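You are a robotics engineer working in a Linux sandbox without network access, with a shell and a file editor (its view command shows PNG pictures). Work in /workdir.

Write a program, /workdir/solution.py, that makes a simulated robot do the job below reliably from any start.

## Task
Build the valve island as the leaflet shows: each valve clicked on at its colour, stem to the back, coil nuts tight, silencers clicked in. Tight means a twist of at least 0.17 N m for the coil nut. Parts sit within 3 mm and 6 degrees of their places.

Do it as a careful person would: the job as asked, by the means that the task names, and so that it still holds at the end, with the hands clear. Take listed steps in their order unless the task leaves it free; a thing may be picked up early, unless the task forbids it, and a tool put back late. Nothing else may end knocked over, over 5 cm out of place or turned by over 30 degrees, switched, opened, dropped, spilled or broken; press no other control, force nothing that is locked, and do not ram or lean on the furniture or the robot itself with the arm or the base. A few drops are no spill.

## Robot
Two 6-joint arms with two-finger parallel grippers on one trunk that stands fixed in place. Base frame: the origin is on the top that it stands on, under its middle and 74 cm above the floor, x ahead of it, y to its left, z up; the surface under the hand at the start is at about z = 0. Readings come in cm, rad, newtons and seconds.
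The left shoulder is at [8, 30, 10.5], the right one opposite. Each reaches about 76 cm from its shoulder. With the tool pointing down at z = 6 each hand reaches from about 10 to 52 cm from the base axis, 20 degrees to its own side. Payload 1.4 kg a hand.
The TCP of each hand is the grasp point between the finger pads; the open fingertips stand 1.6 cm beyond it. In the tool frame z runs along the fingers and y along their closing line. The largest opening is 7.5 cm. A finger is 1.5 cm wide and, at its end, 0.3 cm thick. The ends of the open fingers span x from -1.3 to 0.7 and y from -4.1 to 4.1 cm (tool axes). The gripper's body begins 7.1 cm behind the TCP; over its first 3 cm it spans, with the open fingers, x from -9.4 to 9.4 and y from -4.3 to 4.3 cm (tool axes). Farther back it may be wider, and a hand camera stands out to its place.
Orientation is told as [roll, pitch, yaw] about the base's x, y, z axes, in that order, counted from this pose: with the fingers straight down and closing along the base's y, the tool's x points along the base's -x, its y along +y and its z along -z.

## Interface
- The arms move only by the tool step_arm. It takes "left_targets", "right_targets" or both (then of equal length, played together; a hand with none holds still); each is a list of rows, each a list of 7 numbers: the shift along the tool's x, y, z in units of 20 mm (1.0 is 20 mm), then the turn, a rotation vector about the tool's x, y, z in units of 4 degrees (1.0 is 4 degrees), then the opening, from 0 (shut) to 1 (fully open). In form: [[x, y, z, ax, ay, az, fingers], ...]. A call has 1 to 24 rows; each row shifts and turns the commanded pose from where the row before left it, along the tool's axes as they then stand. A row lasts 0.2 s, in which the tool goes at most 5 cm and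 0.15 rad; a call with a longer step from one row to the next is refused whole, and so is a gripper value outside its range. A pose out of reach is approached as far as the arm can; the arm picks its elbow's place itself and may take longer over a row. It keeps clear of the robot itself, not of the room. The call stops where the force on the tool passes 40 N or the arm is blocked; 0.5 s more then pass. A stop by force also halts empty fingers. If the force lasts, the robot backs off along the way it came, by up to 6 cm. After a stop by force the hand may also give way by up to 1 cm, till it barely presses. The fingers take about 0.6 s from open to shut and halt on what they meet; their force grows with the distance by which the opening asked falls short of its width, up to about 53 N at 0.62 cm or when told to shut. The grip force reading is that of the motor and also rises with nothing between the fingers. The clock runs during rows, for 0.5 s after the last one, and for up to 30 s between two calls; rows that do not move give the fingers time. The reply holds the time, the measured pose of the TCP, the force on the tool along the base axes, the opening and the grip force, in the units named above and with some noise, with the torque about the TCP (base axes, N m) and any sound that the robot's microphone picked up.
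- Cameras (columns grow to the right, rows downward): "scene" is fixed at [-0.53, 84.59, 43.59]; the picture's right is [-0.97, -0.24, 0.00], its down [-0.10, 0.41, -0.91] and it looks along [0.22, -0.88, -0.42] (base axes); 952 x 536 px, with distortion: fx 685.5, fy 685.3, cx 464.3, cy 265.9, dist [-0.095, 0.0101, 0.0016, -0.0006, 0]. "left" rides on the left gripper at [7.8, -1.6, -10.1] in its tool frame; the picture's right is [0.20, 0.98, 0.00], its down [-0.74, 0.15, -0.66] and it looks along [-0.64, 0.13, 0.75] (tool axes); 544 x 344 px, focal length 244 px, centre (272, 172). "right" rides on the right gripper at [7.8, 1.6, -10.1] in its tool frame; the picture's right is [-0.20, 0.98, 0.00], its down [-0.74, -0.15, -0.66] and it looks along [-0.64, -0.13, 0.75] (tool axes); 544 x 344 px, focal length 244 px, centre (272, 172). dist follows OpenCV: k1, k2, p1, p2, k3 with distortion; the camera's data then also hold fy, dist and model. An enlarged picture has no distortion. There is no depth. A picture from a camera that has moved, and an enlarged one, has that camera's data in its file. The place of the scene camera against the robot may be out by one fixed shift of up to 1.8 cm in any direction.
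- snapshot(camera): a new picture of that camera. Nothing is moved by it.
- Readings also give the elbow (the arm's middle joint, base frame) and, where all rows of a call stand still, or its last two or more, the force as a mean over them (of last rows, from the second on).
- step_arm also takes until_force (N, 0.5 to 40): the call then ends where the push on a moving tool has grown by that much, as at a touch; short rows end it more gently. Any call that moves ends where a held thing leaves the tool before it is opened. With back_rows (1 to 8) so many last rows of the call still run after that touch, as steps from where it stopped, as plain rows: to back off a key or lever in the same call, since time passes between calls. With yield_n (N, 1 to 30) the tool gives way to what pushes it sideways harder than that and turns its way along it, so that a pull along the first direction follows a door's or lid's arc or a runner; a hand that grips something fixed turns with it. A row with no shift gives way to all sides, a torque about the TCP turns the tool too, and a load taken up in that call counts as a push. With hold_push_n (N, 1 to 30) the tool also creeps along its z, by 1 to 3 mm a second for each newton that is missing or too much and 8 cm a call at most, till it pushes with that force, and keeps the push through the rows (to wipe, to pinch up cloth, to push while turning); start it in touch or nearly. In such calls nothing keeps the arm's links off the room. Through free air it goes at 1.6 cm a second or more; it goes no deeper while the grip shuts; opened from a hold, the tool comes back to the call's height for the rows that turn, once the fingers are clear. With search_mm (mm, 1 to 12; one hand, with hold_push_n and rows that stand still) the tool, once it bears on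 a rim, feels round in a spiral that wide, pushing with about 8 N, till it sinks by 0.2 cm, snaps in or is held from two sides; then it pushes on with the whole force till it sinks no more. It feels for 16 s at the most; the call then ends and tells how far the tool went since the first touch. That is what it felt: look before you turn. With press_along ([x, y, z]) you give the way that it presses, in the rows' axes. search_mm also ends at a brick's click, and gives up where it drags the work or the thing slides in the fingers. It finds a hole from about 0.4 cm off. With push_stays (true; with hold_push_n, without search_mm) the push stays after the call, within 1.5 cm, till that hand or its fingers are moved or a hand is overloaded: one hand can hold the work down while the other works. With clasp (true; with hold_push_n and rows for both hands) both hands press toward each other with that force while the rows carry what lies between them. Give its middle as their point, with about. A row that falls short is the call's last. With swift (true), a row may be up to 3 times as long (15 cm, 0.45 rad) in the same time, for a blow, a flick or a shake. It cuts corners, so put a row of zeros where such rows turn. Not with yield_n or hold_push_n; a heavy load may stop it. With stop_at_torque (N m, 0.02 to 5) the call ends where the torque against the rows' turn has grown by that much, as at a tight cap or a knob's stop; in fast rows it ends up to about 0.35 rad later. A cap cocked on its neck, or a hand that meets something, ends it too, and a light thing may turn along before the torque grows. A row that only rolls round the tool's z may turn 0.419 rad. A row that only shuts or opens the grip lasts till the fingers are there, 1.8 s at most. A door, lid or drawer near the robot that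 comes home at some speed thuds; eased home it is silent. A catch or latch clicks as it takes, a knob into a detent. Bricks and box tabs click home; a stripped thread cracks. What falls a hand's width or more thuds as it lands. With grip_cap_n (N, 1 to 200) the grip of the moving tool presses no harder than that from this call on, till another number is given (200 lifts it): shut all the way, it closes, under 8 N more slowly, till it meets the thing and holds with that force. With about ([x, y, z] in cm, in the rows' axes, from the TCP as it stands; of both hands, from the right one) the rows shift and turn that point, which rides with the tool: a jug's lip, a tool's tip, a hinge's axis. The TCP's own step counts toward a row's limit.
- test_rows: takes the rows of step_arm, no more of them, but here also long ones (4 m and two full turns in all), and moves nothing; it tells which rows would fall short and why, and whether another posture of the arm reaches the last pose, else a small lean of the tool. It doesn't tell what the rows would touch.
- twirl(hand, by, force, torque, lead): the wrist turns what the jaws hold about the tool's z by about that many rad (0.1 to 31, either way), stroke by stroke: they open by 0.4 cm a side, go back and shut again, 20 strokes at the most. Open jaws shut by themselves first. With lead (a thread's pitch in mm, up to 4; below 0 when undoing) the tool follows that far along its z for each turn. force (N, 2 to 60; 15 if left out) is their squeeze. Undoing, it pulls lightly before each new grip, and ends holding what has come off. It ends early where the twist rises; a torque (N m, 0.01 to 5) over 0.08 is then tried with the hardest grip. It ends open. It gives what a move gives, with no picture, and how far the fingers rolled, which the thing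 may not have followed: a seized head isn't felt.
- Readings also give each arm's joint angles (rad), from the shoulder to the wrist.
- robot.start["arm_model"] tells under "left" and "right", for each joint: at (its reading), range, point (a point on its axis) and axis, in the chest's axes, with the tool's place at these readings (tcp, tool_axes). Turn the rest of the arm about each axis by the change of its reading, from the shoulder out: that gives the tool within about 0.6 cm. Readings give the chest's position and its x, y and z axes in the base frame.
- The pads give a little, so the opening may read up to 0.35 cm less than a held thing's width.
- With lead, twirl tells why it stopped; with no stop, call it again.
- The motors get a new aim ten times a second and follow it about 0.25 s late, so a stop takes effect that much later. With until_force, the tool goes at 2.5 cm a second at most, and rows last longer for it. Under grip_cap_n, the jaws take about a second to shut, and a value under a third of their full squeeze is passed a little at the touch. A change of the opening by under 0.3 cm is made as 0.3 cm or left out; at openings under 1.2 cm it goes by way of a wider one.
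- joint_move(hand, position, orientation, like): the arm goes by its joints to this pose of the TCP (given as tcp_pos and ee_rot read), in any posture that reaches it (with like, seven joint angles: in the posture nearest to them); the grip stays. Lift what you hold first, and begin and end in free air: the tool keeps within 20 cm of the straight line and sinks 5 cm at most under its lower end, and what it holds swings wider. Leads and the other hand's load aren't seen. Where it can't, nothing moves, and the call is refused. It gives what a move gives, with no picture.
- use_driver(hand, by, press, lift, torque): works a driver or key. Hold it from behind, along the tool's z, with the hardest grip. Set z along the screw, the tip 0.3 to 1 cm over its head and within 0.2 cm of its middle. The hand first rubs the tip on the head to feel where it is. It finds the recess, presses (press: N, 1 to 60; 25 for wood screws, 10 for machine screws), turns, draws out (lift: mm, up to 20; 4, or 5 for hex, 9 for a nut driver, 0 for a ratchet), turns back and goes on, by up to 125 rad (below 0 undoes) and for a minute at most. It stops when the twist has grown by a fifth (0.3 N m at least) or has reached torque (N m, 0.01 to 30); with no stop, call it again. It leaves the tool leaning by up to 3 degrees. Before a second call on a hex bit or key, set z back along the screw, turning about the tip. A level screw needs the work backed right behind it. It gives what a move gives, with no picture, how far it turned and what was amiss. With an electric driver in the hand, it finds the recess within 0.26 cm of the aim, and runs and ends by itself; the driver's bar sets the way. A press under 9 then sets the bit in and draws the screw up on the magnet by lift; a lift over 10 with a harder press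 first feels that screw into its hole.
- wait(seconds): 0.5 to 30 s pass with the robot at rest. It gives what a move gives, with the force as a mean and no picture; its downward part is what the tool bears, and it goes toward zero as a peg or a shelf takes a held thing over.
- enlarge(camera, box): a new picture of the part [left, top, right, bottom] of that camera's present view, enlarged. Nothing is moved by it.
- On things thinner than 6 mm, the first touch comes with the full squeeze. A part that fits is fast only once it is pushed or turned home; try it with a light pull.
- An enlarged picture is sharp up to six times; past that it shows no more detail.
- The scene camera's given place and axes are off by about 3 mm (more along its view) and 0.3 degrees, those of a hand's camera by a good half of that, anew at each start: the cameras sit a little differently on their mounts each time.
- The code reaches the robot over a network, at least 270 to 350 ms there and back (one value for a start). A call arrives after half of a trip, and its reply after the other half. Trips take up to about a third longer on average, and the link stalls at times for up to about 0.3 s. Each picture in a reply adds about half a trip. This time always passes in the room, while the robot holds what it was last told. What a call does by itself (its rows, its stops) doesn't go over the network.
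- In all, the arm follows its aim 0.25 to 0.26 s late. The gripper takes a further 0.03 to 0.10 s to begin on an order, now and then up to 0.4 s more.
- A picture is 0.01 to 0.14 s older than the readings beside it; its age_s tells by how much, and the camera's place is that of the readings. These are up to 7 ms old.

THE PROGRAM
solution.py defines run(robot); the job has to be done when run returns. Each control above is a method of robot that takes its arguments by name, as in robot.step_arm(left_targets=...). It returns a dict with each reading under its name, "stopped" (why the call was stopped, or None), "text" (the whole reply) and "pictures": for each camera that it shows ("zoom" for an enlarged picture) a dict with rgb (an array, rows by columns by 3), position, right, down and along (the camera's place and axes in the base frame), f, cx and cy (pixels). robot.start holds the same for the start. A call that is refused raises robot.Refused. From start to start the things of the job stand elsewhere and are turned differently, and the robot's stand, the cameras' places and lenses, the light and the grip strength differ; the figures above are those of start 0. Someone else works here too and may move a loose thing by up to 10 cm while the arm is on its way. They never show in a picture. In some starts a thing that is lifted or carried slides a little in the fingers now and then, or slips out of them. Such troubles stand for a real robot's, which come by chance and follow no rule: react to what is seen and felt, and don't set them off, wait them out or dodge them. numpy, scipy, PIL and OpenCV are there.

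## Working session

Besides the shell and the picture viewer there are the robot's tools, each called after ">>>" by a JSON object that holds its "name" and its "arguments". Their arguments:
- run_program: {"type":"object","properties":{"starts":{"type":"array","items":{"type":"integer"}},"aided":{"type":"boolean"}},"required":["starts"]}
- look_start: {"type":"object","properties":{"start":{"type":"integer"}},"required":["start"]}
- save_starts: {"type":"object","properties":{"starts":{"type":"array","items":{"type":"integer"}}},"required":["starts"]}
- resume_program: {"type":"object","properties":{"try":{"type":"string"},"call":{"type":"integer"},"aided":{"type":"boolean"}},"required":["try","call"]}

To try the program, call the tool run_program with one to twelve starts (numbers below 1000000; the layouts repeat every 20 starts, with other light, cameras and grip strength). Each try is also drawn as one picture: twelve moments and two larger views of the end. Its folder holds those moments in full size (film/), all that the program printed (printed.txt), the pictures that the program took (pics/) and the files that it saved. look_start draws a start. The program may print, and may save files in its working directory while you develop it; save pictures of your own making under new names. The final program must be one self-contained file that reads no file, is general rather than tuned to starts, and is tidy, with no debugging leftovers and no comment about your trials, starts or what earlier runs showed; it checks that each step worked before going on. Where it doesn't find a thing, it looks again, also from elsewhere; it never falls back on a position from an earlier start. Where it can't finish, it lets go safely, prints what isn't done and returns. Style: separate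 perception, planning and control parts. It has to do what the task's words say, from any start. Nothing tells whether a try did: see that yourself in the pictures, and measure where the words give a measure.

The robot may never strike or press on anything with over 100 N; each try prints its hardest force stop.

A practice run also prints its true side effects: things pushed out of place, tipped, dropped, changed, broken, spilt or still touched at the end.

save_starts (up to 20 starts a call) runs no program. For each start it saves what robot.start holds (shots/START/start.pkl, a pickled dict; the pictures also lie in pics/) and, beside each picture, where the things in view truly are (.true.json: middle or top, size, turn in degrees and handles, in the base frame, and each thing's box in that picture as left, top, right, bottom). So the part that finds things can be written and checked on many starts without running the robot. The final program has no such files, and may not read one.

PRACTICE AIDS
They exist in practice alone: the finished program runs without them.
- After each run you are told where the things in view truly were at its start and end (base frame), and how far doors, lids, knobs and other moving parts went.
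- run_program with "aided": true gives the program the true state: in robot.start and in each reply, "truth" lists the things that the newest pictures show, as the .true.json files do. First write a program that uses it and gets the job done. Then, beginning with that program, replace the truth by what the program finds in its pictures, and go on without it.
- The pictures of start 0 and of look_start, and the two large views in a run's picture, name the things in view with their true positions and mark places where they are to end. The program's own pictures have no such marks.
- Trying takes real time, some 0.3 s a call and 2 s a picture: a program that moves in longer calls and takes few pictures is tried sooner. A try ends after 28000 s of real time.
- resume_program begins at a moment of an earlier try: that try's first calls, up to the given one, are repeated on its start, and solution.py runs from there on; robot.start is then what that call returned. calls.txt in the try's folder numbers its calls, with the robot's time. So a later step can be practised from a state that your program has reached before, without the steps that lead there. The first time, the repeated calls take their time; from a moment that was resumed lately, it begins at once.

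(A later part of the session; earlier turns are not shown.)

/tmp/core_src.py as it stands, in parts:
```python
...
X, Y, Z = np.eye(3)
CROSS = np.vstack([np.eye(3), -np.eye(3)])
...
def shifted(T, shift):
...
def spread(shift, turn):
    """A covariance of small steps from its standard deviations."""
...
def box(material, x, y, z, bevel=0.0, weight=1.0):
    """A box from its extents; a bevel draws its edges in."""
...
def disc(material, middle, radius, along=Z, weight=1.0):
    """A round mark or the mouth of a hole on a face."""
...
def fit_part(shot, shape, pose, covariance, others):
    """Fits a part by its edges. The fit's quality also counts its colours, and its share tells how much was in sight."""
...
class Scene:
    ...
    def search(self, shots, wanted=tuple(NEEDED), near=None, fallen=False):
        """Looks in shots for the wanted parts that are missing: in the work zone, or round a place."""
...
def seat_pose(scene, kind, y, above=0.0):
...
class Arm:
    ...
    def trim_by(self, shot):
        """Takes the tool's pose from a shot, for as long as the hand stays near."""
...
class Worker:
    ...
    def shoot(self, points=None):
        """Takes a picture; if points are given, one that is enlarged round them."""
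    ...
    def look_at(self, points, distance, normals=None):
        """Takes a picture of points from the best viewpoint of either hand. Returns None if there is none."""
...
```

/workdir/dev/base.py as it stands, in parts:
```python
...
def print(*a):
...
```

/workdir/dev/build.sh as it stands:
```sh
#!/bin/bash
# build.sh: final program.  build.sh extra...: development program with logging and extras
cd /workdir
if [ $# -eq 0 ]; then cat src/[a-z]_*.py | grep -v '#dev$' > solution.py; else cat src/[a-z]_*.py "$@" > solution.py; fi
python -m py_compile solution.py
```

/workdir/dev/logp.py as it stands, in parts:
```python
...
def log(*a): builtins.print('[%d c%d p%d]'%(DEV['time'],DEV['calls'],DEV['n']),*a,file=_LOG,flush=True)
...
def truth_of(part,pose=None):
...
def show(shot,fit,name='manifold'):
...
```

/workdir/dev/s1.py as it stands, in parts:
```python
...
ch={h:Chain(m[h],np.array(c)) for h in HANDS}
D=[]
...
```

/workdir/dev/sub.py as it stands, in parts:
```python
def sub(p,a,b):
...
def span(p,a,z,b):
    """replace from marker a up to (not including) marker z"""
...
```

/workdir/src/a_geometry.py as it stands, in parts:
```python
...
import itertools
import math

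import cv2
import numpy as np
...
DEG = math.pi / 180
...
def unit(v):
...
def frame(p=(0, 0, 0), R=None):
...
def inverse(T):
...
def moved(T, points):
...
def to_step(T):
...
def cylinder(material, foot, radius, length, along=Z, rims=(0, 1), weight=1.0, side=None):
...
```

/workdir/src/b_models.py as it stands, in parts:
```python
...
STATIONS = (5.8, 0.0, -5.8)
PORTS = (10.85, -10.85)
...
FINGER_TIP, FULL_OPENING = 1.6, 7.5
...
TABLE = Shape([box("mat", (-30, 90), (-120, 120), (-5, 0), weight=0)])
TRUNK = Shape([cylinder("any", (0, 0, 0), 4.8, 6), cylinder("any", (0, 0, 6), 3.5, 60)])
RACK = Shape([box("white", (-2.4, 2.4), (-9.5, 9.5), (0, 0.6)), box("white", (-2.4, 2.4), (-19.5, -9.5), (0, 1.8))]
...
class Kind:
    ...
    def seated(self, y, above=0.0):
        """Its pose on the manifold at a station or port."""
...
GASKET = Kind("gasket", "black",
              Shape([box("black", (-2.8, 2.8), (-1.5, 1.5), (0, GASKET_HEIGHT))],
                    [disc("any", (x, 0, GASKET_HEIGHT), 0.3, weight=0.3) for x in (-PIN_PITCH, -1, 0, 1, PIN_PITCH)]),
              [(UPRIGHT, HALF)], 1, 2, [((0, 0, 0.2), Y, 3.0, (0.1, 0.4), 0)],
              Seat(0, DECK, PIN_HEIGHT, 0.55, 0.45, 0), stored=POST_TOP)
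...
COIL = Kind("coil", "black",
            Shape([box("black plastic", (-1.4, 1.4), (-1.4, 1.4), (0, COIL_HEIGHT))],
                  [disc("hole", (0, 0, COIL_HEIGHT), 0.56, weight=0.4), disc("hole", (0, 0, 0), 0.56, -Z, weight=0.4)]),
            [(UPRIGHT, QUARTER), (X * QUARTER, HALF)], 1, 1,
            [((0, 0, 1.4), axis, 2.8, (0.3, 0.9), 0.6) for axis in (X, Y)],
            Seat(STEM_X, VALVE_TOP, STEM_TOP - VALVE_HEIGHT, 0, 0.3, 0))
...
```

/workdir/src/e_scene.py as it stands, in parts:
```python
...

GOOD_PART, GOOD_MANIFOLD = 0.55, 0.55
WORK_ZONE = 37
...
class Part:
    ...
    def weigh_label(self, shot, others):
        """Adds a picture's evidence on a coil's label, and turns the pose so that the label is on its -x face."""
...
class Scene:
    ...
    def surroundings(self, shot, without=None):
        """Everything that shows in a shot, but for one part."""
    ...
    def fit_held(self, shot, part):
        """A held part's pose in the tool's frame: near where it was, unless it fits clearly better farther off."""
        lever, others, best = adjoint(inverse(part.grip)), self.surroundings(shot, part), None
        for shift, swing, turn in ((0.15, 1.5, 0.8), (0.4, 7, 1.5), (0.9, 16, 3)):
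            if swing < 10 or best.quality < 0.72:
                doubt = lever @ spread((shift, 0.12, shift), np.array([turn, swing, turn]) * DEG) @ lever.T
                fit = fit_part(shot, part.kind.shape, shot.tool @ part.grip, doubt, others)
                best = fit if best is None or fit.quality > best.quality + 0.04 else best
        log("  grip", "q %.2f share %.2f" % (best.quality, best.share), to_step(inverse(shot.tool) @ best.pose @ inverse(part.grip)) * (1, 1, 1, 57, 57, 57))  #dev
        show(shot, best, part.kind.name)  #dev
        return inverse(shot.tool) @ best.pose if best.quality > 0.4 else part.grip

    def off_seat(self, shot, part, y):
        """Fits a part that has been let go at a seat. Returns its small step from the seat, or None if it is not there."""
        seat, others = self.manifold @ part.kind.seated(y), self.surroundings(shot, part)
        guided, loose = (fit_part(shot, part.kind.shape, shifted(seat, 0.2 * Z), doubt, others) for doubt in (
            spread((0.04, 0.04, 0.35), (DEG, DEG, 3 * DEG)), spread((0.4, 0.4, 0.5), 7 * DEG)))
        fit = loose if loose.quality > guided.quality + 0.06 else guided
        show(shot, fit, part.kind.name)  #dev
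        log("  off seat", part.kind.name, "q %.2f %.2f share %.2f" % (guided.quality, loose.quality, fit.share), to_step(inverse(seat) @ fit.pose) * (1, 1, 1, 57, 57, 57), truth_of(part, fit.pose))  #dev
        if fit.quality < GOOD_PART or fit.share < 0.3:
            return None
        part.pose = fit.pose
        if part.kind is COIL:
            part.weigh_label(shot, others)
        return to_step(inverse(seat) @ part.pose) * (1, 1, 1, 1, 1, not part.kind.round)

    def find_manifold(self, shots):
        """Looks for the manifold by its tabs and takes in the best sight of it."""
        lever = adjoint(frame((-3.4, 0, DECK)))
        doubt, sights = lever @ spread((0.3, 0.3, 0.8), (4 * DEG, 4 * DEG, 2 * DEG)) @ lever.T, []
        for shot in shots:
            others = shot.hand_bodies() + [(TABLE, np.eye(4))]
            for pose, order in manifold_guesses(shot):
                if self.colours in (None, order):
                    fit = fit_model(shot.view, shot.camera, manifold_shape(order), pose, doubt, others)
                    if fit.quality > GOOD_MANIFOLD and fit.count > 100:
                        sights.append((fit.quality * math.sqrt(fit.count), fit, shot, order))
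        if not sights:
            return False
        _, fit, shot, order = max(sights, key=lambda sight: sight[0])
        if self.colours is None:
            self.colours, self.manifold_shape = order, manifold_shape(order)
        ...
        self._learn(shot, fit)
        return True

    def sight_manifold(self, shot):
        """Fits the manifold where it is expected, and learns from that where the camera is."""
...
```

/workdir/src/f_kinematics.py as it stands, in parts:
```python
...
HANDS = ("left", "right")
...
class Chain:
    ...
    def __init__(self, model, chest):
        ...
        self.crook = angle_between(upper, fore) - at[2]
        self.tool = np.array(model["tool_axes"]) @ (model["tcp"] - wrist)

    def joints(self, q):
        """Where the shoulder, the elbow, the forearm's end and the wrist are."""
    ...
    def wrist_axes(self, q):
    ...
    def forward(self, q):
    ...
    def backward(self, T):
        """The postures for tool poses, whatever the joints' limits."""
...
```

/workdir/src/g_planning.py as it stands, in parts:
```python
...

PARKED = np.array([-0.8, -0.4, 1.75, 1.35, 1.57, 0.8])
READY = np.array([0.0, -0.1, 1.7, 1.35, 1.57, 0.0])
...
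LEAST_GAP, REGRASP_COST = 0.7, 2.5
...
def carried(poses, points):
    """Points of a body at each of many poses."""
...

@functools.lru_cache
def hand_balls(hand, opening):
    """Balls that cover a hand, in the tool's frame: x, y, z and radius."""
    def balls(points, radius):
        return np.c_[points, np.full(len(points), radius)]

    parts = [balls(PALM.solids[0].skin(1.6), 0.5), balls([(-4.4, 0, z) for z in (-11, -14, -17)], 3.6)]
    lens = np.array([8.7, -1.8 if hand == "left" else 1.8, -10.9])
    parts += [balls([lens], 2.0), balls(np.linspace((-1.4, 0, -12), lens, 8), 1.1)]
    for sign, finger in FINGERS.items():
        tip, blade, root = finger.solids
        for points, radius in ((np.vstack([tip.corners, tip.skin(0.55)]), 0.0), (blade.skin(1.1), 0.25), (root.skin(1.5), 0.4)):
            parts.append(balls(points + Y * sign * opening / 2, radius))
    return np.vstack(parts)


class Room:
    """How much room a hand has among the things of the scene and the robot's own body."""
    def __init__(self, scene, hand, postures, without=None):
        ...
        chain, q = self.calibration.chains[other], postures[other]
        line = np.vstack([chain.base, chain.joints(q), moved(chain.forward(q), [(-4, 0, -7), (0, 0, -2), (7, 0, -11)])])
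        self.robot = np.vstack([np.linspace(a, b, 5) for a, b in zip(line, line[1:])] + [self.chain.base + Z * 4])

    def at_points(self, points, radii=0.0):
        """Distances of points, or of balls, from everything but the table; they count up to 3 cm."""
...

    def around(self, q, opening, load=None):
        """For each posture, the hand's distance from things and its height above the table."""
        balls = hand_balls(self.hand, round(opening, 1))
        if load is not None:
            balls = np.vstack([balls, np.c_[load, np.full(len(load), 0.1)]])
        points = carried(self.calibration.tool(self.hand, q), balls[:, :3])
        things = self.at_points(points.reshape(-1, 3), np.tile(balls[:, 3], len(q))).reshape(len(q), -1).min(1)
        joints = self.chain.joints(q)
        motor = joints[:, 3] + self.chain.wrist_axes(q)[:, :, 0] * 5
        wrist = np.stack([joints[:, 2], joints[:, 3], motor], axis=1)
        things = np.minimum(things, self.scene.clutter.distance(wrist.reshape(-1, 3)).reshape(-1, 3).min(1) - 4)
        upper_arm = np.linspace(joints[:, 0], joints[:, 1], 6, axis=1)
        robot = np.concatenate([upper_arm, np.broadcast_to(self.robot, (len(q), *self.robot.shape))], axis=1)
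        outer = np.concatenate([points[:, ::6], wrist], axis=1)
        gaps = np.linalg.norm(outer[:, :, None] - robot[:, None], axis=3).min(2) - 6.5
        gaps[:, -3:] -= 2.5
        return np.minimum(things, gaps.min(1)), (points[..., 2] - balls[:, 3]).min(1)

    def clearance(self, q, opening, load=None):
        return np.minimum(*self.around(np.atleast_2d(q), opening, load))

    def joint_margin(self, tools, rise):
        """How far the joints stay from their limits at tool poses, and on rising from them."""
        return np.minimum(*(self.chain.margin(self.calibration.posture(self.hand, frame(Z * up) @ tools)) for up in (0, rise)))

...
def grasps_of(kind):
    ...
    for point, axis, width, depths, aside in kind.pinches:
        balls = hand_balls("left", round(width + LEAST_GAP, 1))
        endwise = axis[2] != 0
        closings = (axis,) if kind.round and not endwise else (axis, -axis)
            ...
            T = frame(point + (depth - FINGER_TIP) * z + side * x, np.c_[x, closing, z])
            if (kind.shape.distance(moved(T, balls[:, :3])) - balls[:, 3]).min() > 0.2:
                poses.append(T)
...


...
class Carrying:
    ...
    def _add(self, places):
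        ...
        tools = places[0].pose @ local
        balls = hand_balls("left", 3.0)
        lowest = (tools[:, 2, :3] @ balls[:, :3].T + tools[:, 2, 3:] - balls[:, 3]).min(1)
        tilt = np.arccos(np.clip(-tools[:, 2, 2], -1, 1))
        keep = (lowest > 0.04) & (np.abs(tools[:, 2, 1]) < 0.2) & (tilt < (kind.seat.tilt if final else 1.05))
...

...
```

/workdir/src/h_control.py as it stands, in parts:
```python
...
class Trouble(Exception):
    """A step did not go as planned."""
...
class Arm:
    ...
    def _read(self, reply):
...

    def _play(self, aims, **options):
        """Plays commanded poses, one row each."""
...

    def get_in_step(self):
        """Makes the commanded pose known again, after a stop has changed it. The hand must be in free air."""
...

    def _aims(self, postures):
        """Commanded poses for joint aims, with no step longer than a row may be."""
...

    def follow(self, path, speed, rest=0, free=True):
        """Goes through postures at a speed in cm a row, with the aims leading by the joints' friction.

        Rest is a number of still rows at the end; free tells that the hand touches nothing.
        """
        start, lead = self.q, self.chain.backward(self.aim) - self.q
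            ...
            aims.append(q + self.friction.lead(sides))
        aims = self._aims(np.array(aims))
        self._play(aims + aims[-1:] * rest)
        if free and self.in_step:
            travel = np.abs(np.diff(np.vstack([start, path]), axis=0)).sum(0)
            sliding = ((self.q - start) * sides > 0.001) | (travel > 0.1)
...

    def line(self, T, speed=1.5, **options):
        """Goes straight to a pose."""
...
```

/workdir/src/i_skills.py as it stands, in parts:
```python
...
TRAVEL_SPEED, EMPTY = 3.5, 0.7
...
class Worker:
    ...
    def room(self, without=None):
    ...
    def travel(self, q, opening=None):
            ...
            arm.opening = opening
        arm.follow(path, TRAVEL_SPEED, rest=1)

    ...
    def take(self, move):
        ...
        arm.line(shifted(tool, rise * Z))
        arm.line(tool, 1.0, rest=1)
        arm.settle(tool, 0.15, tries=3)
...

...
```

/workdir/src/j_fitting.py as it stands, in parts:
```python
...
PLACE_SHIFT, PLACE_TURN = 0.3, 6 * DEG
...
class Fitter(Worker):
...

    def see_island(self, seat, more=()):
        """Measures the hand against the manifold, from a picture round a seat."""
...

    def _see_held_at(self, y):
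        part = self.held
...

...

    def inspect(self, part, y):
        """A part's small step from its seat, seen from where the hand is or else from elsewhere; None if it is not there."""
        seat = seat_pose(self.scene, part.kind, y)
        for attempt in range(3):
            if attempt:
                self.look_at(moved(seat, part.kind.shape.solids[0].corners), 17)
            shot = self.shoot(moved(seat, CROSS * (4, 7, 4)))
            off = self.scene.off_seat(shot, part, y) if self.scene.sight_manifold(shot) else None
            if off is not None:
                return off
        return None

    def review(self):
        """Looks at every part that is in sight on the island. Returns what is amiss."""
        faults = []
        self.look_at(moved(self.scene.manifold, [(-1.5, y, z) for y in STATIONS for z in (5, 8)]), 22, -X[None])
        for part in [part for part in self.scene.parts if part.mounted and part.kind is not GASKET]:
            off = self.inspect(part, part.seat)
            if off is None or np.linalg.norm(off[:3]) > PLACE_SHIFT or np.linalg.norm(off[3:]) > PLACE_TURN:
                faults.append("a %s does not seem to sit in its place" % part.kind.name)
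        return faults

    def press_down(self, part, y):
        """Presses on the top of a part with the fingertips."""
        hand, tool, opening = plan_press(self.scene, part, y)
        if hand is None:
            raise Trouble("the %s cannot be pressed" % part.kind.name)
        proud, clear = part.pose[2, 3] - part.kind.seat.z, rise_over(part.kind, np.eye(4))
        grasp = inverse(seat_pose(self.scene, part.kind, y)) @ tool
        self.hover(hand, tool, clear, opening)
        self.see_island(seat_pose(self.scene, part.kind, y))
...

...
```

View /workdir/v/a.png

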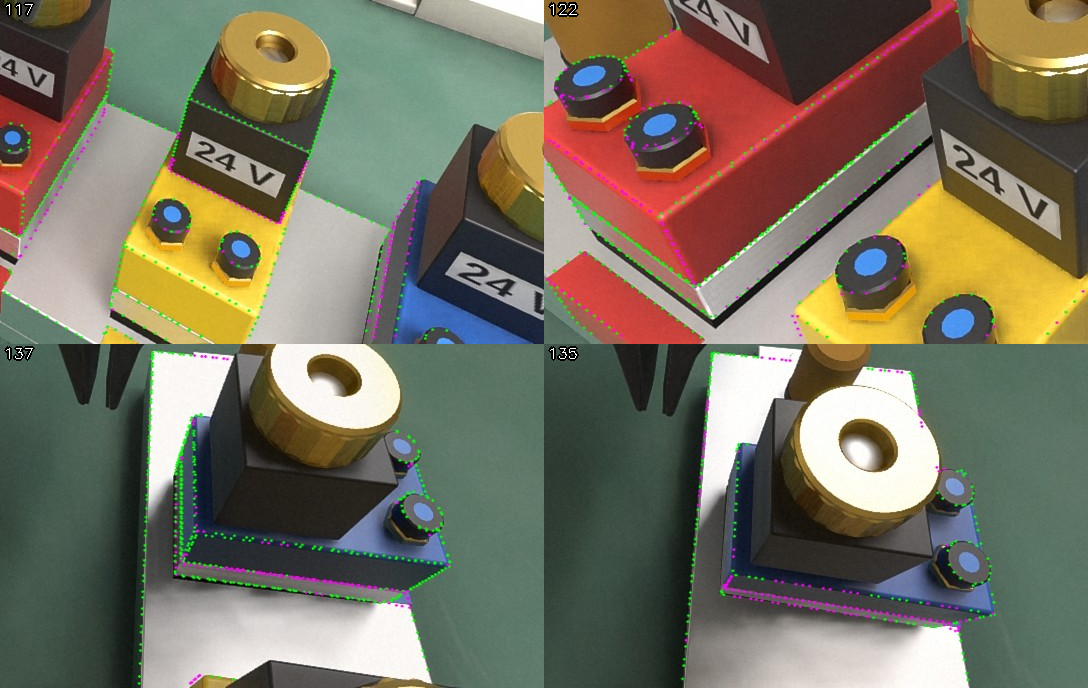

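```bash
cd /workdir/dev; cat > /tmp/ed.py <<'E'
import sys;sys.path.insert(0,'/workdir/dev')
from sub import *
sub('b_models.py','cylinder("any", (0, 0, 6), 3.5, 60)])','cylinder("any", (-0.3, 0, 0), 3.5, 60, unit(Z - 0.2 * X))])')
sub('g_planning.py','PARKED = np.array([-0.8, -0.4, 1.75, 1.35, 1.57, 0.8])','PARKED = np.array([-0.8, -0.15, 1.55, 1.35, 1.57, 0.8])')
span('g_planning.py','@functools.lru_cache\ndef hand_balls','    parts = [balls(','''def balls(points, radius):
    """Rows of x, y, z and radius."""
    return np.c_[points, np.full(len(points), radius)]


@functools.lru_cache
def hand_balls(hand, opening):
    """Balls that cover a hand, in the tool's frame."""
''')
sub('g_planning.py','''        balls = hand_balls("left", round(width + LEAST_GAP, 1))
''','''        hand = hand_balls("left", round(width + LEAST_GAP, 1))
''')
sub('g_planning.py','moved(T, balls[:, :3])) - balls[:, 3])','moved(T, hand[:, :3])) - hand[:, 3])')
sub('g_planning.py','''        balls = hand_balls("left", 3.0)
        lowest = (tools[:, 2, :3] @ balls[:, :3].T + tools[:, 2, 3:] - balls[:, 3]).min(1)
''','''        cover = hand_balls("left", 3.0)
        lowest = (tools[:, 2, :3] @ cover[:, :3].T + tools[:, 2, 3:] - cover[:, 3]).min(1)
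''')
span('g_planning.py','        line = np.vstack([chain.base','    def at_points','''        shoulder, elbow, fore, wrist = chain.joints(q)
        self.robot = np.vstack([balls([chain.base, self.chain.base], 10.6), balls(np.linspace(shoulder, elbow, 7), 5.2),
                                balls(np.linspace(elbow, fore, 7), 8.0),
                                balls([wrist, *moved(chain.forward(q), [(-4, 0, -7), (0, 0, -2), (7, 0, -11)])], 6.5)])

''')
span('g_planning.py','    def around(self','    def clearance','''    def around(self, q, opening, load=None):
        """For each posture, the hand's distance from things and its height above the table."""
        cover = hand_balls(self.hand, round(opening, 1))
        if load is not None:
            cover = np.vstack([cover, balls(load, 0.1)])
        points, radii = carried(self.calibration.tool(self.hand, q), cover[:, :3]), cover[:, 3]
        things = self.at_points(points.reshape(-1, 3), np.tile(radii, len(q))).reshape(len(q), -1).min(1)
        joints = self.chain.joints(q)
        wrist = np.stack([joints[:, 2], joints[:, 3], joints[:, 3] + self.chain.wrist_axes(q)[:, :, 0] * 5], axis=1)
        things = np.minimum(things, self.at_points(wrist.reshape(-1, 3), 4.0).reshape(-1, 3).min(1))
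        some = (radii > 1) | (np.arange(len(radii)) % 4 == 0)
        robot = self._from_robot(q, np.concatenate([points[:, some], wrist], axis=1), np.r_[radii[some], 4.5, 3.5, 3.8])
        return np.minimum(things, robot), (points[..., 2] - radii).min(1)

    def _from_robot(self, q, points, radii):
        """For each posture, the distance of its balls from the robot itself, and from postures that the robot has barred."""
        joints = self.chain.joints(q)
        upper_arm = np.linspace(joints[:, 0], joints[:, 1], 7, axis=1)
        middles = np.concatenate([upper_arm, np.broadcast_to(self.robot[:, :3], (len(q), len(self.robot), 3))], axis=1)
        gaps = np.linalg.norm(points[:, :, None] - middles[:, None], axis=3) - np.r_[[4.8] * 7, self.robot[:, 3]]
        barred = [12 * np.abs(q - posture).max(1) - 2 for posture in self.chain.barred]
        return np.min([(gaps.min(2) - radii).min(1), *barred], axis=0)

''')
sub('f_kinematics.py','''        self.tool = np.array(model["tool_axes"]) @ (model["tcp"] - wrist)
''','''        self.tool = np.array(model["tool_axes"]) @ (model["tcp"] - wrist)
        self.barred = []
''')
span('h_control.py','    def _play(self','    def get_in_step','''    def _rows(self, aims):
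        """The rows that lead from the commanded pose through others."""
        steps = [to_step(inverse(before) @ after) for before, after in zip([self.aim, *aims], aims)]
        return {self.hand + "_targets": [
            [*(step[:3] / 2).tolist(), *(step[3:] / (4 * DEG)).tolist(), self.opening / FULL_OPENING] for step in steps]}

    def _play(self, aims, **options):
        """Plays commanded poses, one row each."""
        for first in range(0, len(aims), 24):
            part = aims[first:first + 24]
            reply = self.robot.step_arm(**self._rows(part), **options)
            self._read(reply)
            self.aim = part[-1]
            if reply["stopped"] or "out of reach" in reply["text"]:
                self.aim, self.in_step = self.chain.forward(self.q), False
                raise Trouble("the %s arm was stopped: %s" % (self.hand, reply["stopped"] or "out of reach"))

    def _test(self, aims):
        """Asks the robot whether commanded poses keep clear of itself, and notes the first that does not."""
        aims = aims[::-1][::len(aims) // 24 + 1][::-1]
        short = re.search(r"row (\\d+): the arm would meet", self.robot.test_rows(**self._rows(aims))["text"])
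        if short:
            self.chain.barred.append(self.chain.backward(aims[int(short[1]) - 1]))
            raise Trouble("the %s arm would meet the robot" % self.hand)

''')
sub('h_control.py','def follow(self, path, speed, rest=0, free=True):','def follow(self, path, speed, rest=0, free=True, test=False):')
sub('h_control.py','''free tells that the hand touches nothing.
''','''free tells that the hand touches nothing; test has the way tried first.
''')
sub('h_control.py','''        aims = self._aims(np.array(aims))
        self._play(aims + aims[-1:] * rest)''','''        aims = self._aims(np.array(aims))
        if test:
            self._test(aims)
        self._play(aims + aims[-1:] * rest)''')
sub('a_geometry.py','import math\n','import math\nimport re\n')
sub('i_skills.py','arm.follow(path, TRAVEL_SPEED, rest=1)','arm.follow(path, TRAVEL_SPEED, rest=1, test=True)')
sub('i_skills.py','arm.line(tool, 1.0, rest=1)','arm.line(tool, 1.0, rest=1, test=True)')
E
python /tmp/ed.py; cat > s3.py <<'E'
from s1 import *
class Cal:
    chains=ch
    def tool(s,h,q): return ch[h].forward(q)
class Sc:
    calibration=Cal();manifold_shape=None
    def bodies(s,w): return []
old=np.array([-0.8, -0.4, 1.75, 1.35, 1.57, 0.8])
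G=np.zeros(len(D))
for h in HANDS:
    I=[i for i,d in enumerate(D) if d[0]==h];room=Room(Sc(),h,dict.fromkeys(HANDS,old))
    G[I]=room.around(np.array([D[i][1] for i in I]),4.0)[0]
print('missed',np.sort(G[(L>0)&(G>0)]).round(1));print('false',np.sort(G[(L==0)&(G<0)]).round(1))
E
python s3.py
```

```text
[1800  260   26]
missed [0.  0.  0.  0.1 0.2 0.4 0.4 0.5 0.5 0.5 0.6 1.  1.1 1.3 1.5 1.9]
false [-4.  -3.5 -2.9 -2.7 -2.4 -2.1 -2.1 -1.9 -1.8 -1.8 -1.7 -1.7 -1.7 -1.7 -1.6 -1.6 -1.5 -1.4 -1.4 -1.4 -1.3 -1.3 -1.3 -1.3 -1.3 -1.2 -1.2 -1.2 -1.2 -1.2 -1.2 -1.1 -1.1
 -1.1 -1.  -1.  -1.  -1.  -1.  -1.  -1.  -1.  -0.9 -0.9 -0.9 -0.9 -0.9 -0.9 -0.9 -0.8 -0.8 -0.8 -0.8 -0.8 -0.8 -0.7 -0.7 -0.7 -0.7 -0.7 -0.7 -0.7 -0.6 -0.6 -0.6 -0.5
 -0.5 -0.5 -0.5 -0.5 -0.5 -0.5 -0.5 -0.4 -0.4 -0.4 -0.4 -0.4 -0.4 -0.4 -0.4 -0.4 -0.4 -0.4 -0.4 -0.4 -0.3 -0.3 -0.3 -0.3 -0.3 -0.3 -0.3 -0.3 -0.3 -0.3 -0.3 -0.3 -0.3
 -0.3 -0.3 -0.3 -0.3 -0.3 -0.2 -0.2 -0.2 -0.2 -0.2 -0.2 -0.2 -0.2 -0.2 -0.1 -0.1 -0.1 -0.1 -0.1 -0.1 -0.1 -0.1 -0.1 -0.1 -0.1 -0.1 -0.1 -0.1 -0.1 -0.1 -0.1 -0.  -0.
 -0.  -0.  -0.  -0.  -0. ]
```

```bash
cd /workdir/dev; cat > /tmp/ed.py <<'E'
import sys;sys.path.insert(0,'/workdir/dev')
from sub import *
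sub('b_models.py','''disc("hole", (0, 0, 0), 0.56, -Z, weight=0.4)]),''','''disc("hole", (0, 0, 0), 0.56, -Z, weight=0.4),
                   box("any", (-1.41, 1.41), (-1.1, 1.1), (0.95, 1.85), weight=0),
                   box("any", (-1.1, 1.1), (-1.41, 1.41), (0.95, 1.85), weight=0)]),''')
sub('e_scene.py','GOOD_PART, GOOD_MANIFOLD = 0.55, 0.55','GOOD_PART, FAIR_PART, GOOD_MANIFOLD = 0.55, 0.4, 0.55')
sub('e_scene.py','best.quality > 0.4 else','best.quality > FAIR_PART else')
span('e_scene.py','    def off_seat','    def find_manifold','''    def fit_seated(self, shot, part, y):
        """Fits a part that has been let go at a seat: on its guides, unless it fits clearly better off them."""
        seat, others = self.manifold @ part.kind.seated(y), self.surroundings(shot, part)
        guided, loose = (fit_part(shot, part.kind.shape, shifted(seat, 0.2 * Z), doubt, others) for doubt in (
            spread((0.04, 0.04, 0.35), (DEG, DEG, 3 * DEG)), spread((0.4, 0.4, 0.5), 7 * DEG)))
        fit = loose if loose.quality > guided.quality + 0.06 else guided
        show(shot, fit, part.kind.name)  #dev
        log("  off seat", part.kind.name, "q %.2f %.2f share %.2f" % (guided.quality, loose.quality, fit.share), to_step(inverse(seat) @ fit.pose) * (1, 1, 1, 57, 57, 57), truth_of(part, fit.pose))  #dev
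        fit.quality *= fit.share > 0.3
        return fit

    def off_seat(self, shot, part, y, fit):
        """Takes in a fit of a part at a seat. Returns the part's small step from the seat."""
        part.pose = fit.pose
        if part.kind is COIL:
            part.weigh_label(shot, self.surroundings(shot, part))
        return to_step(inverse(self.manifold @ part.kind.seated(y)) @ part.pose) * (1, 1, 1, 1, 1, not part.kind.round)

''')
span('j_fitting.py','    def inspect','    def press_down','''    def inspect(self, part, y):
        """A part's small step from its seat, seen from where the hand is or else from elsewhere; None if it is not there."""
        seat, off, best = seat_pose(self.scene, part.kind, y), None, FAIR_PART
        for attempt in range(3):
            if attempt:
                self.look_at(moved(seat, part.kind.shape.solids[0].corners), 17)
            shot = self._sighted_shot(moved(seat, CROSS * (4, 7, 4)))
            fit = shot and self.scene.fit_seated(shot, part, y)
            if fit and fit.quality > best:
                off, best = self.scene.off_seat(shot, part, y, fit), fit.quality
            if best > GOOD_PART:
                break
        return off

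    def review(self):
        """Looks at every part that shows on the island, and more closely at any that seems amiss. Returns the faults."""
        def in_place(off):
            return off is not None and np.linalg.norm(off[:3]) < PLACE_SHIFT and np.linalg.norm(off[3:]) < PLACE_TURN

        scene = self.scene
        doubtful = [part for part in scene.parts if part.mounted and part.kind is not GASKET]
        shot = self.look_at(moved(scene.manifold, [(-1.5, y, z) for y in PORTS + STATIONS for z in (5, 9)]), 22, -X[None])
        for part in list(doubtful) if shot and shot.sighted is not None else ():
            fit = scene.fit_seated(shot, part, part.seat)
            if fit.quality > GOOD_PART and in_place(scene.off_seat(shot, part, part.seat, fit)):
                doubtful.remove(part)
        return ["a %s does not seem to be in its place" % part.kind.name
                for part in doubtful if not in_place(self.inspect(part, part.seat))]

''')
span('j_fitting.py','    def see_island','    def _see_held_at','''    def _sighted_shot(self, points):
        """A picture in which the manifold has been sighted, if possible one enlarged round points; or None."""
        for zoom in (points, None):
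            shot = self.shoot(zoom)
            if self.scene.sight_manifold(shot):
                return shot
        return None

    def see_island(self, seat, more=()):
        """Measures the hand against the manifold, from a picture round a seat."""
        shot = self._sighted_shot(np.vstack([moved(seat, CROSS * (4, 7, 3)), *more]))
        if shot is None:
            raise Trouble("the manifold was not seen")
        self.arm.trim_by(shot)
        return shot

''')
E
python /tmp/ed.py; python d1.py '../runs/013_start1[03]/survey.pkl' 2>&1 | tail; cd ..;  dev/build.sh dev/logp.py
cat > dev/sum.sh <<'E'
#!/bin/bash
# sum.sh run : troubles of each start
for d in /workdir/runs/$1*; do echo "== $(basename $d): $(tail -1 $d/printed.txt | cut -c1-200) | $(grep END $d/log.txt | cut -c1-60)"; grep -E "TROUBLE|STOPPED|thud|TEXT.*reach" $d/log.txt | cut -c1-170 | head -${2:-12}; done
E
chmod +x dev/sum.sh
```

```text
013_start10 shots 14 sighted 6 man [24.39   7.955  0.006] rack [43.428 13.   ] t [ 2.4 15.2  0.8] missing {}
    coil 0.93 e0.32 | coil 0.90 e0.07 | coil 0.87 e0.40 | gasket 0.75 e0.35 | gasket 0.74 e0.36 | gasket 0.72 e0.31 | red va 0.77 e0.31 | yellow 0.83 e0.21 | blue v 0.88 e0.22 | coil n 0.84 e0.25 | coil n 0.81 e0.28 | coil n 0.80 e0.27 | silenc 0.75 e0.37 | silenc 0.60 e0.29
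013_start13 shots 14 sighted 5 man [29.065 -2.149 -0.   ] rack [48.098  2.835] t [ 2.3 13.5  0.7] missing {}
    coil 0.91 e0.08 | coil 0.89 e0.12 | coil 0.88 e0.12 | gasket 0.75 e0.32 | gasket 0.72 e0.26 | gasket 0.72 e0.25 | red va 0.84 e0.15 | yellow 0.76 e0.31 | blue v 0.84 e0.21 | coil n 0.79 e0.14 | coil n 0.75 e0.12 | coil n 0.75 e0.39 | silenc 0.74 e0.26 | silenc 0.69 e0.10
```

>>> {"name": "run_program", "arguments": {"starts": [1,4,5,6,7,8,9,11], "aided": true}}

```text
start 1: the program ran to its end; ended at 1512 s after 674 calls; force stops 0; side effects: none; picture: runs/031_start1/film.png
truly, at the start (base frame, cm): black gasket middle [43.3, 28.5, 1.6], turned -88.0 degrees; black gasket middle [43.2, 22.8, 1.6], turned -90.0 degrees; solenoid coil middle [20.7, 3.6, 1.4], turned -113.0 degrees; black gasket middle [43.2, 16.8, 1.6], turned -90.0 degrees; solenoid coil middle [23.4, -1.2, 1.4], turned -88.0 degrees; red valve middle [33.2, 10.2, 3.4], turned -89.0 degrees; coil nut middle [12.7, 37.1, 0.7], turned -101.0 degrees; yellow valve middle [31.0, 34.4, 1.6], turned -100.0 degrees; coil nut middle [19.2, 45.3, 0.7], turned 67.0 degrees; blue valve middle [33.7, 19.5, 1.6], turned 50.0 degrees; coil nut middle [31.8, 42.7, 0.7], turned 66.0 degrees; silencer middle [43.2, 10.8, 2.9], turned -90.0 degrees; silencer middle [39.3, 5.3, 0.9], turned -106.0 degrees; filter bowl middle [20.7, -32.0, 8.2], turned -90.0 degrees; bowl guard middle [20.7, -32.0, 7.7], turned -90.0 degrees; air filter leaflet middle [47.6, -34.0, 13.3], turned -90.0 degrees
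truly, at the end (base frame, cm): black gasket middle [24.2, 17.8, 2.8], turned -90.0 degrees; solenoid coil middle [25.2, 17.8, 7.4], turned -90.0 degrees; black gasket middle [24.2, 12.0, 2.8], turned -91.0 degrees; solenoid coil middle [25.2, 23.6, 7.4], turned -90.0 degrees; black gasket middle [24.2, 23.6, 2.8], turned -90.0 degrees; solenoid coil middle [25.2, 12.0, 7.4], turned -91.0 degrees; red valve middle [24.2, 23.6, 6.4], turned -90.0 degrees; coil nut middle [12.7, 37.1, 0.7], turned -101.0 degrees; yellow valve middle [24.2, 17.8, 6.4], turned -91.0 degrees; coil nut middle [25.2, 12.0, 9.4], turned -44.0 degrees; blue valve middle [24.2, 12.0, 6.4], turned -91.0 degrees; coil nut middle [25.2, 17.8, 9.4], turned -59.0 degrees; silencer middle [43.2, 10.8, 2.9], turned -90.0 degrees; silencer middle [39.3, 5.3, 0.9], turned -106.0 degrees; baffle nut middle [20.7, -32.0, 9.4], turned -90.0 degrees; scrap tray middle [21.7, -48.5, 1.5], turned -90.0 degrees
Not done: no coil nut can be gripped; not mounted: 1 x coil nut; not mounted: 2 x silencer

start 4: the program ran to its end; ended at 2027 s after 860 calls; force stops 0; side effects: none; picture: runs/031_start4/film.png
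truly, at the start (base frame, cm): black gasket middle [48.2, 8.8, 1.6], turned -90.0 degrees; solenoid coil middle [20.8, -19.3, 1.4], turned -161.0 degrees; black gasket middle [48.2, 2.8, 1.6], turned -90.0 degrees; solenoid coil middle [32.8, -20.3, 1.4], turned 30.0 degrees; black gasket middle [48.2, -3.2, 1.6], turned -90.0 degrees; solenoid coil middle [42.1, -26.4, 1.4], turned 125.0 degrees; red valve middle [38.4, -4.1, 1.6], turned -153.0 degrees; coil nut middle [34.0, 13.5, 0.7], turned -25.0 degrees; yellow valve middle [40.3, 11.3, 3.4], turned -63.0 degrees; coil nut middle [28.4, 18.7, 0.7], turned -129.0 degrees; blue valve middle [38.9, 4.5, 3.4], turned -88.0 degrees; coil nut middle [43.9, 28.0, 0.7], turned 165.0 degrees; silencer middle [48.2, -9.2, 2.9], turned -90.0 degrees; silencer middle [49.1, -22.2, 0.9], turned 90.0 degrees; valve ball middle [43.7, 36.0, 2.1], turned -90.0 degrees; valve ball middle [43.7, 40.4, 2.1], turned -90.0 degrees
truly, at the end (base frame, cm): solenoid coil middle [30.2, -2.2, 7.4], turned -92.0 degrees; black gasket middle [29.2, -2.2, 2.8], turned -90.0 degrees; solenoid coil middle [30.2, -8.1, 7.4], turned -90.0 degrees; black gasket middle [29.2, -8.0, 2.8], turned -90.0 degrees; solenoid coil middle [30.2, 3.6, 7.4], turned -91.0 degrees; red valve middle [29.2, 3.6, 6.4], turned -91.0 degrees; coil nut middle [30.2, 3.6, 9.5], turned -111.0 degrees; yellow valve middle [29.2, -2.2, 6.4], turned -91.0 degrees; coil nut middle [30.2, -8.0, 9.4], turned 162.0 degrees; blue valve middle [29.2, -8.0, 6.4], turned -91.0 degrees; coil nut middle [30.2, -2.2, 9.4], turned 95.0 degrees; silencer middle [29.2, 8.6, 3.7], turned -87.0 degrees; silencer middle [29.2, -13.0, 3.7], turned -58.0 degrees; filter bowl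 middle [25.7, -52.0, 8.2], turned -90.0 degrees; bowl guard middle [25.7, -52.0, 7.7], turned -90.0 degrees; clogged element middle [25.7, -52.0, 6.9], turned -90.0 degrees
The valve island is built.

start 5: the program ran to its end; ended at 1303 s after 573 calls; force stops 0; side effects: none; picture: runs/031_start5/film.png
truly, at the start (base frame, cm): black gasket middle [43.2, 3.8, 1.6], turned -90.0 degrees; solenoid coil middle [11.1, -9.7, 1.4], turned -176.0 degrees; black gasket middle [43.2, -2.2, 1.6], turned -90.0 degrees; solenoid coil middle [31.7, -27.1, 1.4], turned 38.0 degrees; black gasket middle [43.2, -8.2, 1.6], turned -90.0 degrees; solenoid coil middle [32.7, -5.0, 1.4], turned -157.0 degrees; red valve middle [35.9, -10.7, 3.4], turned -89.0 degrees; coil nut middle [2.9, 16.5, 0.7], turned -3.0 degrees; yellow valve middle [23.9, 14.5, 1.6], turned -2.0 degrees; coil nut middle [37.6, 24.3, 0.7], turned -37.0 degrees; blue valve middle [33.4, 3.1, 1.6], turned -151.0 degrees; coil nut middle [43.0, 13.0, 0.7], turned 48.0 degrees; silencer middle [43.2, -14.2, 2.9], turned -90.0 degrees; silencer middle [46.9, -17.7, 0.9], turned 81.0 degrees; valve ball middle [38.7, 31.0, 2.1], turned -90.0 degrees; valve ball middle [38.7, 35.4, 2.1], turned -90.0 degrees
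truly, at the end (base frame, cm): solenoid coil middle [25.2, -1.4, 7.4], turned -91.0 degrees; solenoid coil middle [25.2, -7.1, 7.4], turned -90.0 degrees; solenoid coil middle [25.2, -13.0, 7.4], turned -90.0 degrees; red valve middle [24.2, -1.4, 6.4], turned -91.0 degrees; coil nut middle [2.9, 16.5, 0.7], turned -3.0 degrees; yellow valve middle [24.2, -7.2, 6.4], turned -90.0 degrees; coil nut middle [25.2, -1.4, 9.4], turned 31.0 degrees; blue valve middle [24.2, -13.0, 6.4], turned -90.0 degrees; coil nut middle [43.0, 13.0, 0.7], turned 48.0 degrees; silencer middle [43.2, -14.2, 2.9], turned -90.0 degrees; silencer middle [46.9, -17.7, 0.9], turned 81.0 degrees; filter bowl middle [20.7, -57.0, 8.2], turned -90.0 degrees; bowl guard middle [20.7, -57.0, 7.7], turned -90.0 degrees; clogged element middle [20.7, -57.0, 6.9], turned -90.0 degrees; swirl ring middle [20.7, -57.0, 4.8], turned -90.0 degrees; valve head body middle [24.9, 40.0, 3.3], turned -90.0 degrees
Not done: the right arm was stopped: out of reach; not mounted: 2 x coil nut; not mounted: 2 x silencer

start 6: the program ran to its end; ended at 1937 s after 826 calls; force stops 0; side effects: none; picture: runs/031_start6/film.png
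truly, at the start (base frame, cm): black gasket middle [48.2, 8.8, 1.6], turned -90.0 degrees; solenoid coil middle [20.2, -25.5, 1.4], turned -59.0 degrees; black gasket middle [48.2, 2.8, 1.6], turned -90.0 degrees; solenoid coil middle [31.3, -20.5, 1.4], turned -105.0 degrees; black gasket middle [48.2, -3.2, 1.6], turned -90.0 degrees; solenoid coil middle [38.4, -18.9, 1.4], turned -68.0 degrees; red valve middle [39.7, -6.3, 1.6], turned -64.0 degrees; coil nut middle [13.3, 12.0, 0.7], turned -121.0 degrees; yellow valve middle [39.0, 13.9, 1.6], turned -8.0 degrees; coil nut middle [21.8, 19.5, 0.7], turned 11.0 degrees; blue valve middle [40.8, 4.1, 3.4], turned -100.0 degrees; coil nut middle [41.0, 26.6, 0.7], turned -20.0 degrees; silencer middle [44.1, -19.0, 0.9], turned -86.0 degrees; silencer middle [50.3, -19.1, 0.9], turned -39.0 degrees; valve ball middle [43.7, 36.0, 2.1], turned -90.0 degrees; valve ball middle [43.7, 40.4, 2.1], turned -90.0 degrees
truly, at the end (base frame, cm): black gasket middle [29.2, -2.2, 2.8], turned -91.0 degrees; solenoid coil middle [30.2, 3.6, 7.4], turned -91.0 degrees; black gasket middle [29.2, -8.0, 2.8], turned -89.0 degrees; solenoid coil middle [30.2, -2.2, 7.4], turned -92.0 degrees; black gasket middle [29.2, 3.6, 2.8], turned -91.0 degrees; solenoid coil middle [30.2, -8.1, 7.4], turned -90.0 degrees; red valve middle [29.2, 3.6, 6.4], turned -91.0 degrees; coil nut middle [30.2, 3.6, 9.4], turned -95.0 degrees; yellow valve middle [29.2, -2.2, 6.4], turned -91.0 degrees; coil nut middle [30.2, -8.0, 9.4], turned -166.0 degrees; blue valve middle [29.2, -8.0, 6.4], turned -91.0 degrees; coil nut middle [30.2, -2.2, 9.5], turned 8.0 degrees; silencer middle [20.6, -3.0, 0.9], turned -139.0 degrees; silencer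 middle [50.3, -19.1, 0.9], turned -39.0 degrees; baffle nut middle [25.7, -52.0, 9.4], turned -90.0 degrees; filter bowl middle [25.7, -52.0, 8.2], turned -90.0 degrees
Not done: the silencer is not where it was; not mounted: 2 x silencer

start 7: the program ran to its end; ended at 2065 s after 850 calls; force stops 0; side effects: none; picture: runs/031_start7/film.png
truly, at the start (base frame, cm): black gasket middle [48.3, 8.4, 1.6], turned -91.0 degrees; solenoid coil middle [16.4, -15.6, 1.4], turned 117.0 degrees; black gasket middle [48.2, 2.8, 1.6], turned -90.0 degrees; solenoid coil middle [27.3, -24.2, 1.4], turned -92.0 degrees; black gasket middle [48.2, -3.2, 1.6], turned -90.0 degrees; solenoid coil middle [37.8, -15.8, 1.4], turned 174.0 degrees; red valve middle [38.5, -8.4, 3.4], turned -86.0 degrees; coil nut middle [23.0, 15.9, 0.7], turned 156.0 degrees; yellow valve middle [40.2, 8.0, 1.6], turned -103.0 degrees; coil nut middle [30.0, 18.3, 0.7], turned -36.0 degrees; blue valve middle [37.9, -0.9, 1.6], turned 166.0 degrees; coil nut middle [35.3, 20.2, 0.7], turned -52.0 degrees; silencer middle [42.2, -10.8, 0.9], turned 178.0 degrees; silencer middle [36.5, -23.8, 0.9], turned -10.0 degrees; valve ball middle [43.7, 36.0, 2.1], turned -90.0 degrees; valve ball middle [43.7, 40.4, 2.1], turned -90.0 degrees
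truly, at the end (base frame, cm): black gasket middle [29.2, -8.0, 2.8], turned -90.0 degrees; solenoid coil middle [30.2, 3.6, 7.4], turned -92.0 degrees; black gasket middle [29.2, -2.2, 2.8], turned -90.0 degrees; solenoid coil middle [30.2, -8.1, 7.4], turned -89.0 degrees; black gasket middle [29.2, 3.6, 2.8], turned -90.0 degrees; solenoid coil middle [30.2, -2.2, 7.4], turned -90.0 degrees; red valve middle [29.2, 3.6, 6.4], turned -91.0 degrees; coil nut middle [30.2, 3.6, 9.5], turned -152.0 degrees; yellow valve middle [29.2, -2.2, 6.4], turned -91.0 degrees; coil nut middle [30.2, -2.2, 9.5], turned 34.0 degrees; blue valve middle [29.2, -8.0, 6.4], turned -91.0 degrees; coil nut middle [30.2, -8.0, 9.4], turned 92.0 degrees; silencer middle [29.2, 8.6, 3.7], turned -98.0 degrees; silencer middle [29.2, -13.0, 3.7], turned -31.0 degrees; filter bowl middle [25.7, -52.0, 8.2], turned -90.0 degrees; bowl guard middle [25.7, -52.0, 7.7], turned -90.0 degrees
The valve island is built.

start 8: the program ran to its end; ended at 1923 s after 815 calls; force stops 0; side effects: none; picture: runs/031_start8/film.png
truly, at the start (base frame, cm): black gasket middle [48.2, 18.8, 1.6], turned -90.0 degrees; solenoid coil middle [11.5, -7.1, 1.4], turned -133.0 degrees; black gasket middle [48.2, 12.8, 1.6], turned -90.0 degrees; solenoid coil middle [32.4, -15.2, 1.4], turned -72.0 degrees; black gasket middle [48.2, 6.8, 1.6], turned -90.0 degrees; solenoid coil middle [36.1, -7.3, 1.4], turned -72.0 degrees; red valve middle [38.9, 7.3, 3.4], turned -117.0 degrees; coil nut middle [22.0, 26.0, 0.7], turned -169.0 degrees; yellow valve middle [38.1, 18.9, 1.6], turned -178.0 degrees; coil nut middle [32.4, 28.7, 0.7], turned 59.0 degrees; blue valve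 middle [39.2, 13.3, 3.4], turned -90.0 degrees; coil nut middle [41.4, 31.2, 0.7], turned 124.0 degrees; silencer middle [43.9, -0.1, 0.9], turned 70.0 degrees; silencer middle [42.9, -11.7, 0.9], turned 179.0 degrees; new element middle [25.7, -29.0, 1.7], turned -90.0 degrees; air filter leaflet middle [52.6, -44.0, 13.3], turned -90.0 degrees
truly, at the end (base frame, cm): black gasket middle [29.2, 13.6, 2.8], turned -91.0 degrees; solenoid coil middle [30.2, 13.6, 7.4], turned -91.0 degrees; solenoid coil middle [30.2, 7.8, 7.4], turned -91.0 degrees; black gasket middle [29.2, 7.8, 2.8], turned -90.0 degrees; solenoid coil middle [30.2, 1.9, 7.4], turned -91.0 degrees; red valve middle [29.2, 13.6, 6.4], turned -91.0 degrees; coil nut middle [30.2, 2.0, 9.5], turned 119.0 degrees; yellow valve middle [29.2, 7.8, 6.4], turned -91.0 degrees; coil nut middle [30.2, 7.8, 9.5], turned -21.0 degrees; blue valve middle [29.2, 2.0, 6.4], turned -91.0 degrees; coil nut middle [30.2, 13.6, 9.4], turned 75.0 degrees; silencer middle [29.2, 18.6, 3.7], turned 92.0 degrees; silencer middle [29.2, -3.0, 3.7], turned -51.0 degrees; baffle nut middle [25.7, -42.0, 9.4], turned -90.0 degrees; filter bowl middle [25.7, -42.0, 8.2], turned -90.0 degrees; bowl guard middle [25.7, -42.0, 7.7], turned -90.0 degrees
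The valve island is built.

start 9: the program ran to its end; ended at 2005 s after 870 calls; force stops 0; side effects: none; picture: runs/031_start9/film.png
truly, at the start (base frame, cm): black gasket middle [48.2, 8.8, 1.6], turned -90.0 degrees; solenoid coil middle [10.6, -13.2, 1.4], turned 176.0 degrees; black gasket middle [48.2, 2.8, 1.6], turned -90.0 degrees; solenoid coil middle [23.2, -22.2, 1.4], turned -114.0 degrees; black gasket middle [48.2, -3.2, 1.6], turned -90.0 degrees; solenoid coil middle [28.8, -21.6, 1.4], turned -100.0 degrees; red valve middle [40.6, -5.2, 1.6], turned 167.0 degrees; coil nut middle [15.4, 16.1, 0.7], turned -77.0 degrees; yellow valve middle [38.4, 13.8, 1.6], turned 97.0 degrees; coil nut middle [24.3, 23.6, 0.7], turned -73.0 degrees; blue valve middle [41.5, 3.9, 1.6], turned -55.0 degrees; coil nut middle [40.1, 27.5, 0.7], turned -48.0 degrees; silencer middle [48.2, -9.2, 2.9], turned -90.0 degrees; silencer middle [43.5, -14.8, 0.9], turned -130.0 degrees; valve ball middle [43.7, 36.0, 2.1], turned -90.0 degrees; valve ball middle [43.7, 40.4, 2.1], turned -90.0 degrees
truly, at the end (base frame, cm): black gasket middle [29.2, 3.6, 2.8], turned -91.0 degrees; solenoid coil middle [30.2, 3.6, 7.4], turned -92.0 degrees; black gasket middle [29.2, -2.2, 2.8], turned -90.0 degrees; solenoid coil middle [30.2, -2.2, 7.4], turned -90.0 degrees; black gasket middle [29.2, -8.0, 2.8], turned -91.0 degrees; solenoid coil middle [30.1, -8.0, 7.4], turned -91.0 degrees; red valve middle [29.2, 3.6, 6.4], turned -91.0 degrees; coil nut middle [30.2, -8.0, 9.5], turned -46.0 degrees; yellow valve middle [29.2, -2.2, 6.4], turned -91.0 degrees; coil nut middle [30.2, 3.6, 9.4], turned -48.0 degrees; blue valve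 middle [29.2, -8.0, 6.4], turned -91.0 degrees; coil nut middle [30.2, -2.2, 9.5], turned 89.0 degrees; silencer middle [29.2, 8.6, 3.7], turned -79.0 degrees; silencer middle [29.2, -13.0, 3.7], turned -55.0 degrees; filter bowl middle [25.7, -52.0, 8.2], turned -90.0 degrees; bowl guard middle [25.7, -52.0, 7.7], turned -90.0 degrees
The valve island is built.

start 11: the program ran to its end; ended at 2030 s after 862 calls; force stops 0; side effects: none; picture: runs/031_start11/film.png
truly, at the start (base frame, cm): black gasket middle [38.2, 8.8, 1.6], turned -90.0 degrees; solenoid coil middle [5.7, -14.1, 1.4], turned 161.0 degrees; black gasket middle [38.2, 2.8, 1.6], turned -90.0 degrees; solenoid coil middle [36.7, -24.1, 1.4], turned 107.0 degrees; black gasket middle [38.2, -3.2, 1.6], turned -90.0 degrees; red valve middle [30.3, -6.4, 1.6], turned 97.0 degrees; coil nut middle [22.9, 15.1, 0.7], turned 178.0 degrees; yellow valve middle [29.7, 10.4, 1.6], turned 100.0 degrees; coil nut middle [12.2, 9.9, 0.7], turned 90.0 degrees; blue valve middle [28.9, 1.6, 3.4], turned -73.0 degrees; coil nut middle [27.4, 22.1, 0.7], turned 48.0 degrees; silencer middle [41.8, -8.0, 0.9], turned -79.0 degrees; silencer middle [33.0, -18.7, 0.9], turned 6.0 degrees; valve ball middle [33.7, 36.0, 2.1], turned -90.0 degrees; valve ball middle [33.7, 40.4, 2.1], turned -90.0 degrees; red gasket middle [33.7, 45.4, 1.6], turned -90.0 degrees
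truly, at the end (base frame, cm): black gasket middle [19.2, -2.2, 2.8], turned -90.0 degrees; solenoid coil middle [20.2, 3.6, 7.4], turned -91.0 degrees; black gasket middle [19.2, 3.6, 2.8], turned -91.0 degrees; solenoid coil middle [20.2, -2.2, 7.4], turned -91.0 degrees; black gasket middle [19.2, -8.0, 2.8], turned -90.0 degrees; solenoid coil middle [20.2, -8.0, 7.4], turned -97.0 degrees; red valve middle [19.2, 3.6, 6.4], turned -91.0 degrees; coil nut middle [20.2, 3.6, 9.4], turned -156.0 degrees; yellow valve middle [19.2, -2.2, 6.4], turned -91.0 degrees; coil nut middle [20.2, -8.0, 9.4], turned -29.0 degrees; blue valve middle [19.2, -8.0, 6.4], turned -90.0 degrees; coil nut middle [20.2, -2.2, 9.4], turned -61.0 degrees; silencer middle [19.2, -13.0, 3.7], turned -57.0 degrees; silencer middle [19.2, 8.6, 3.7], turned 19.0 degrees; filter bowl middle [15.7, -52.0, 8.2], turned -90.0 degrees; bowl guard middle [15.7, -52.0, 7.7], turned -90.0 degrees
Not done: a coil does not seem to be in its place
```

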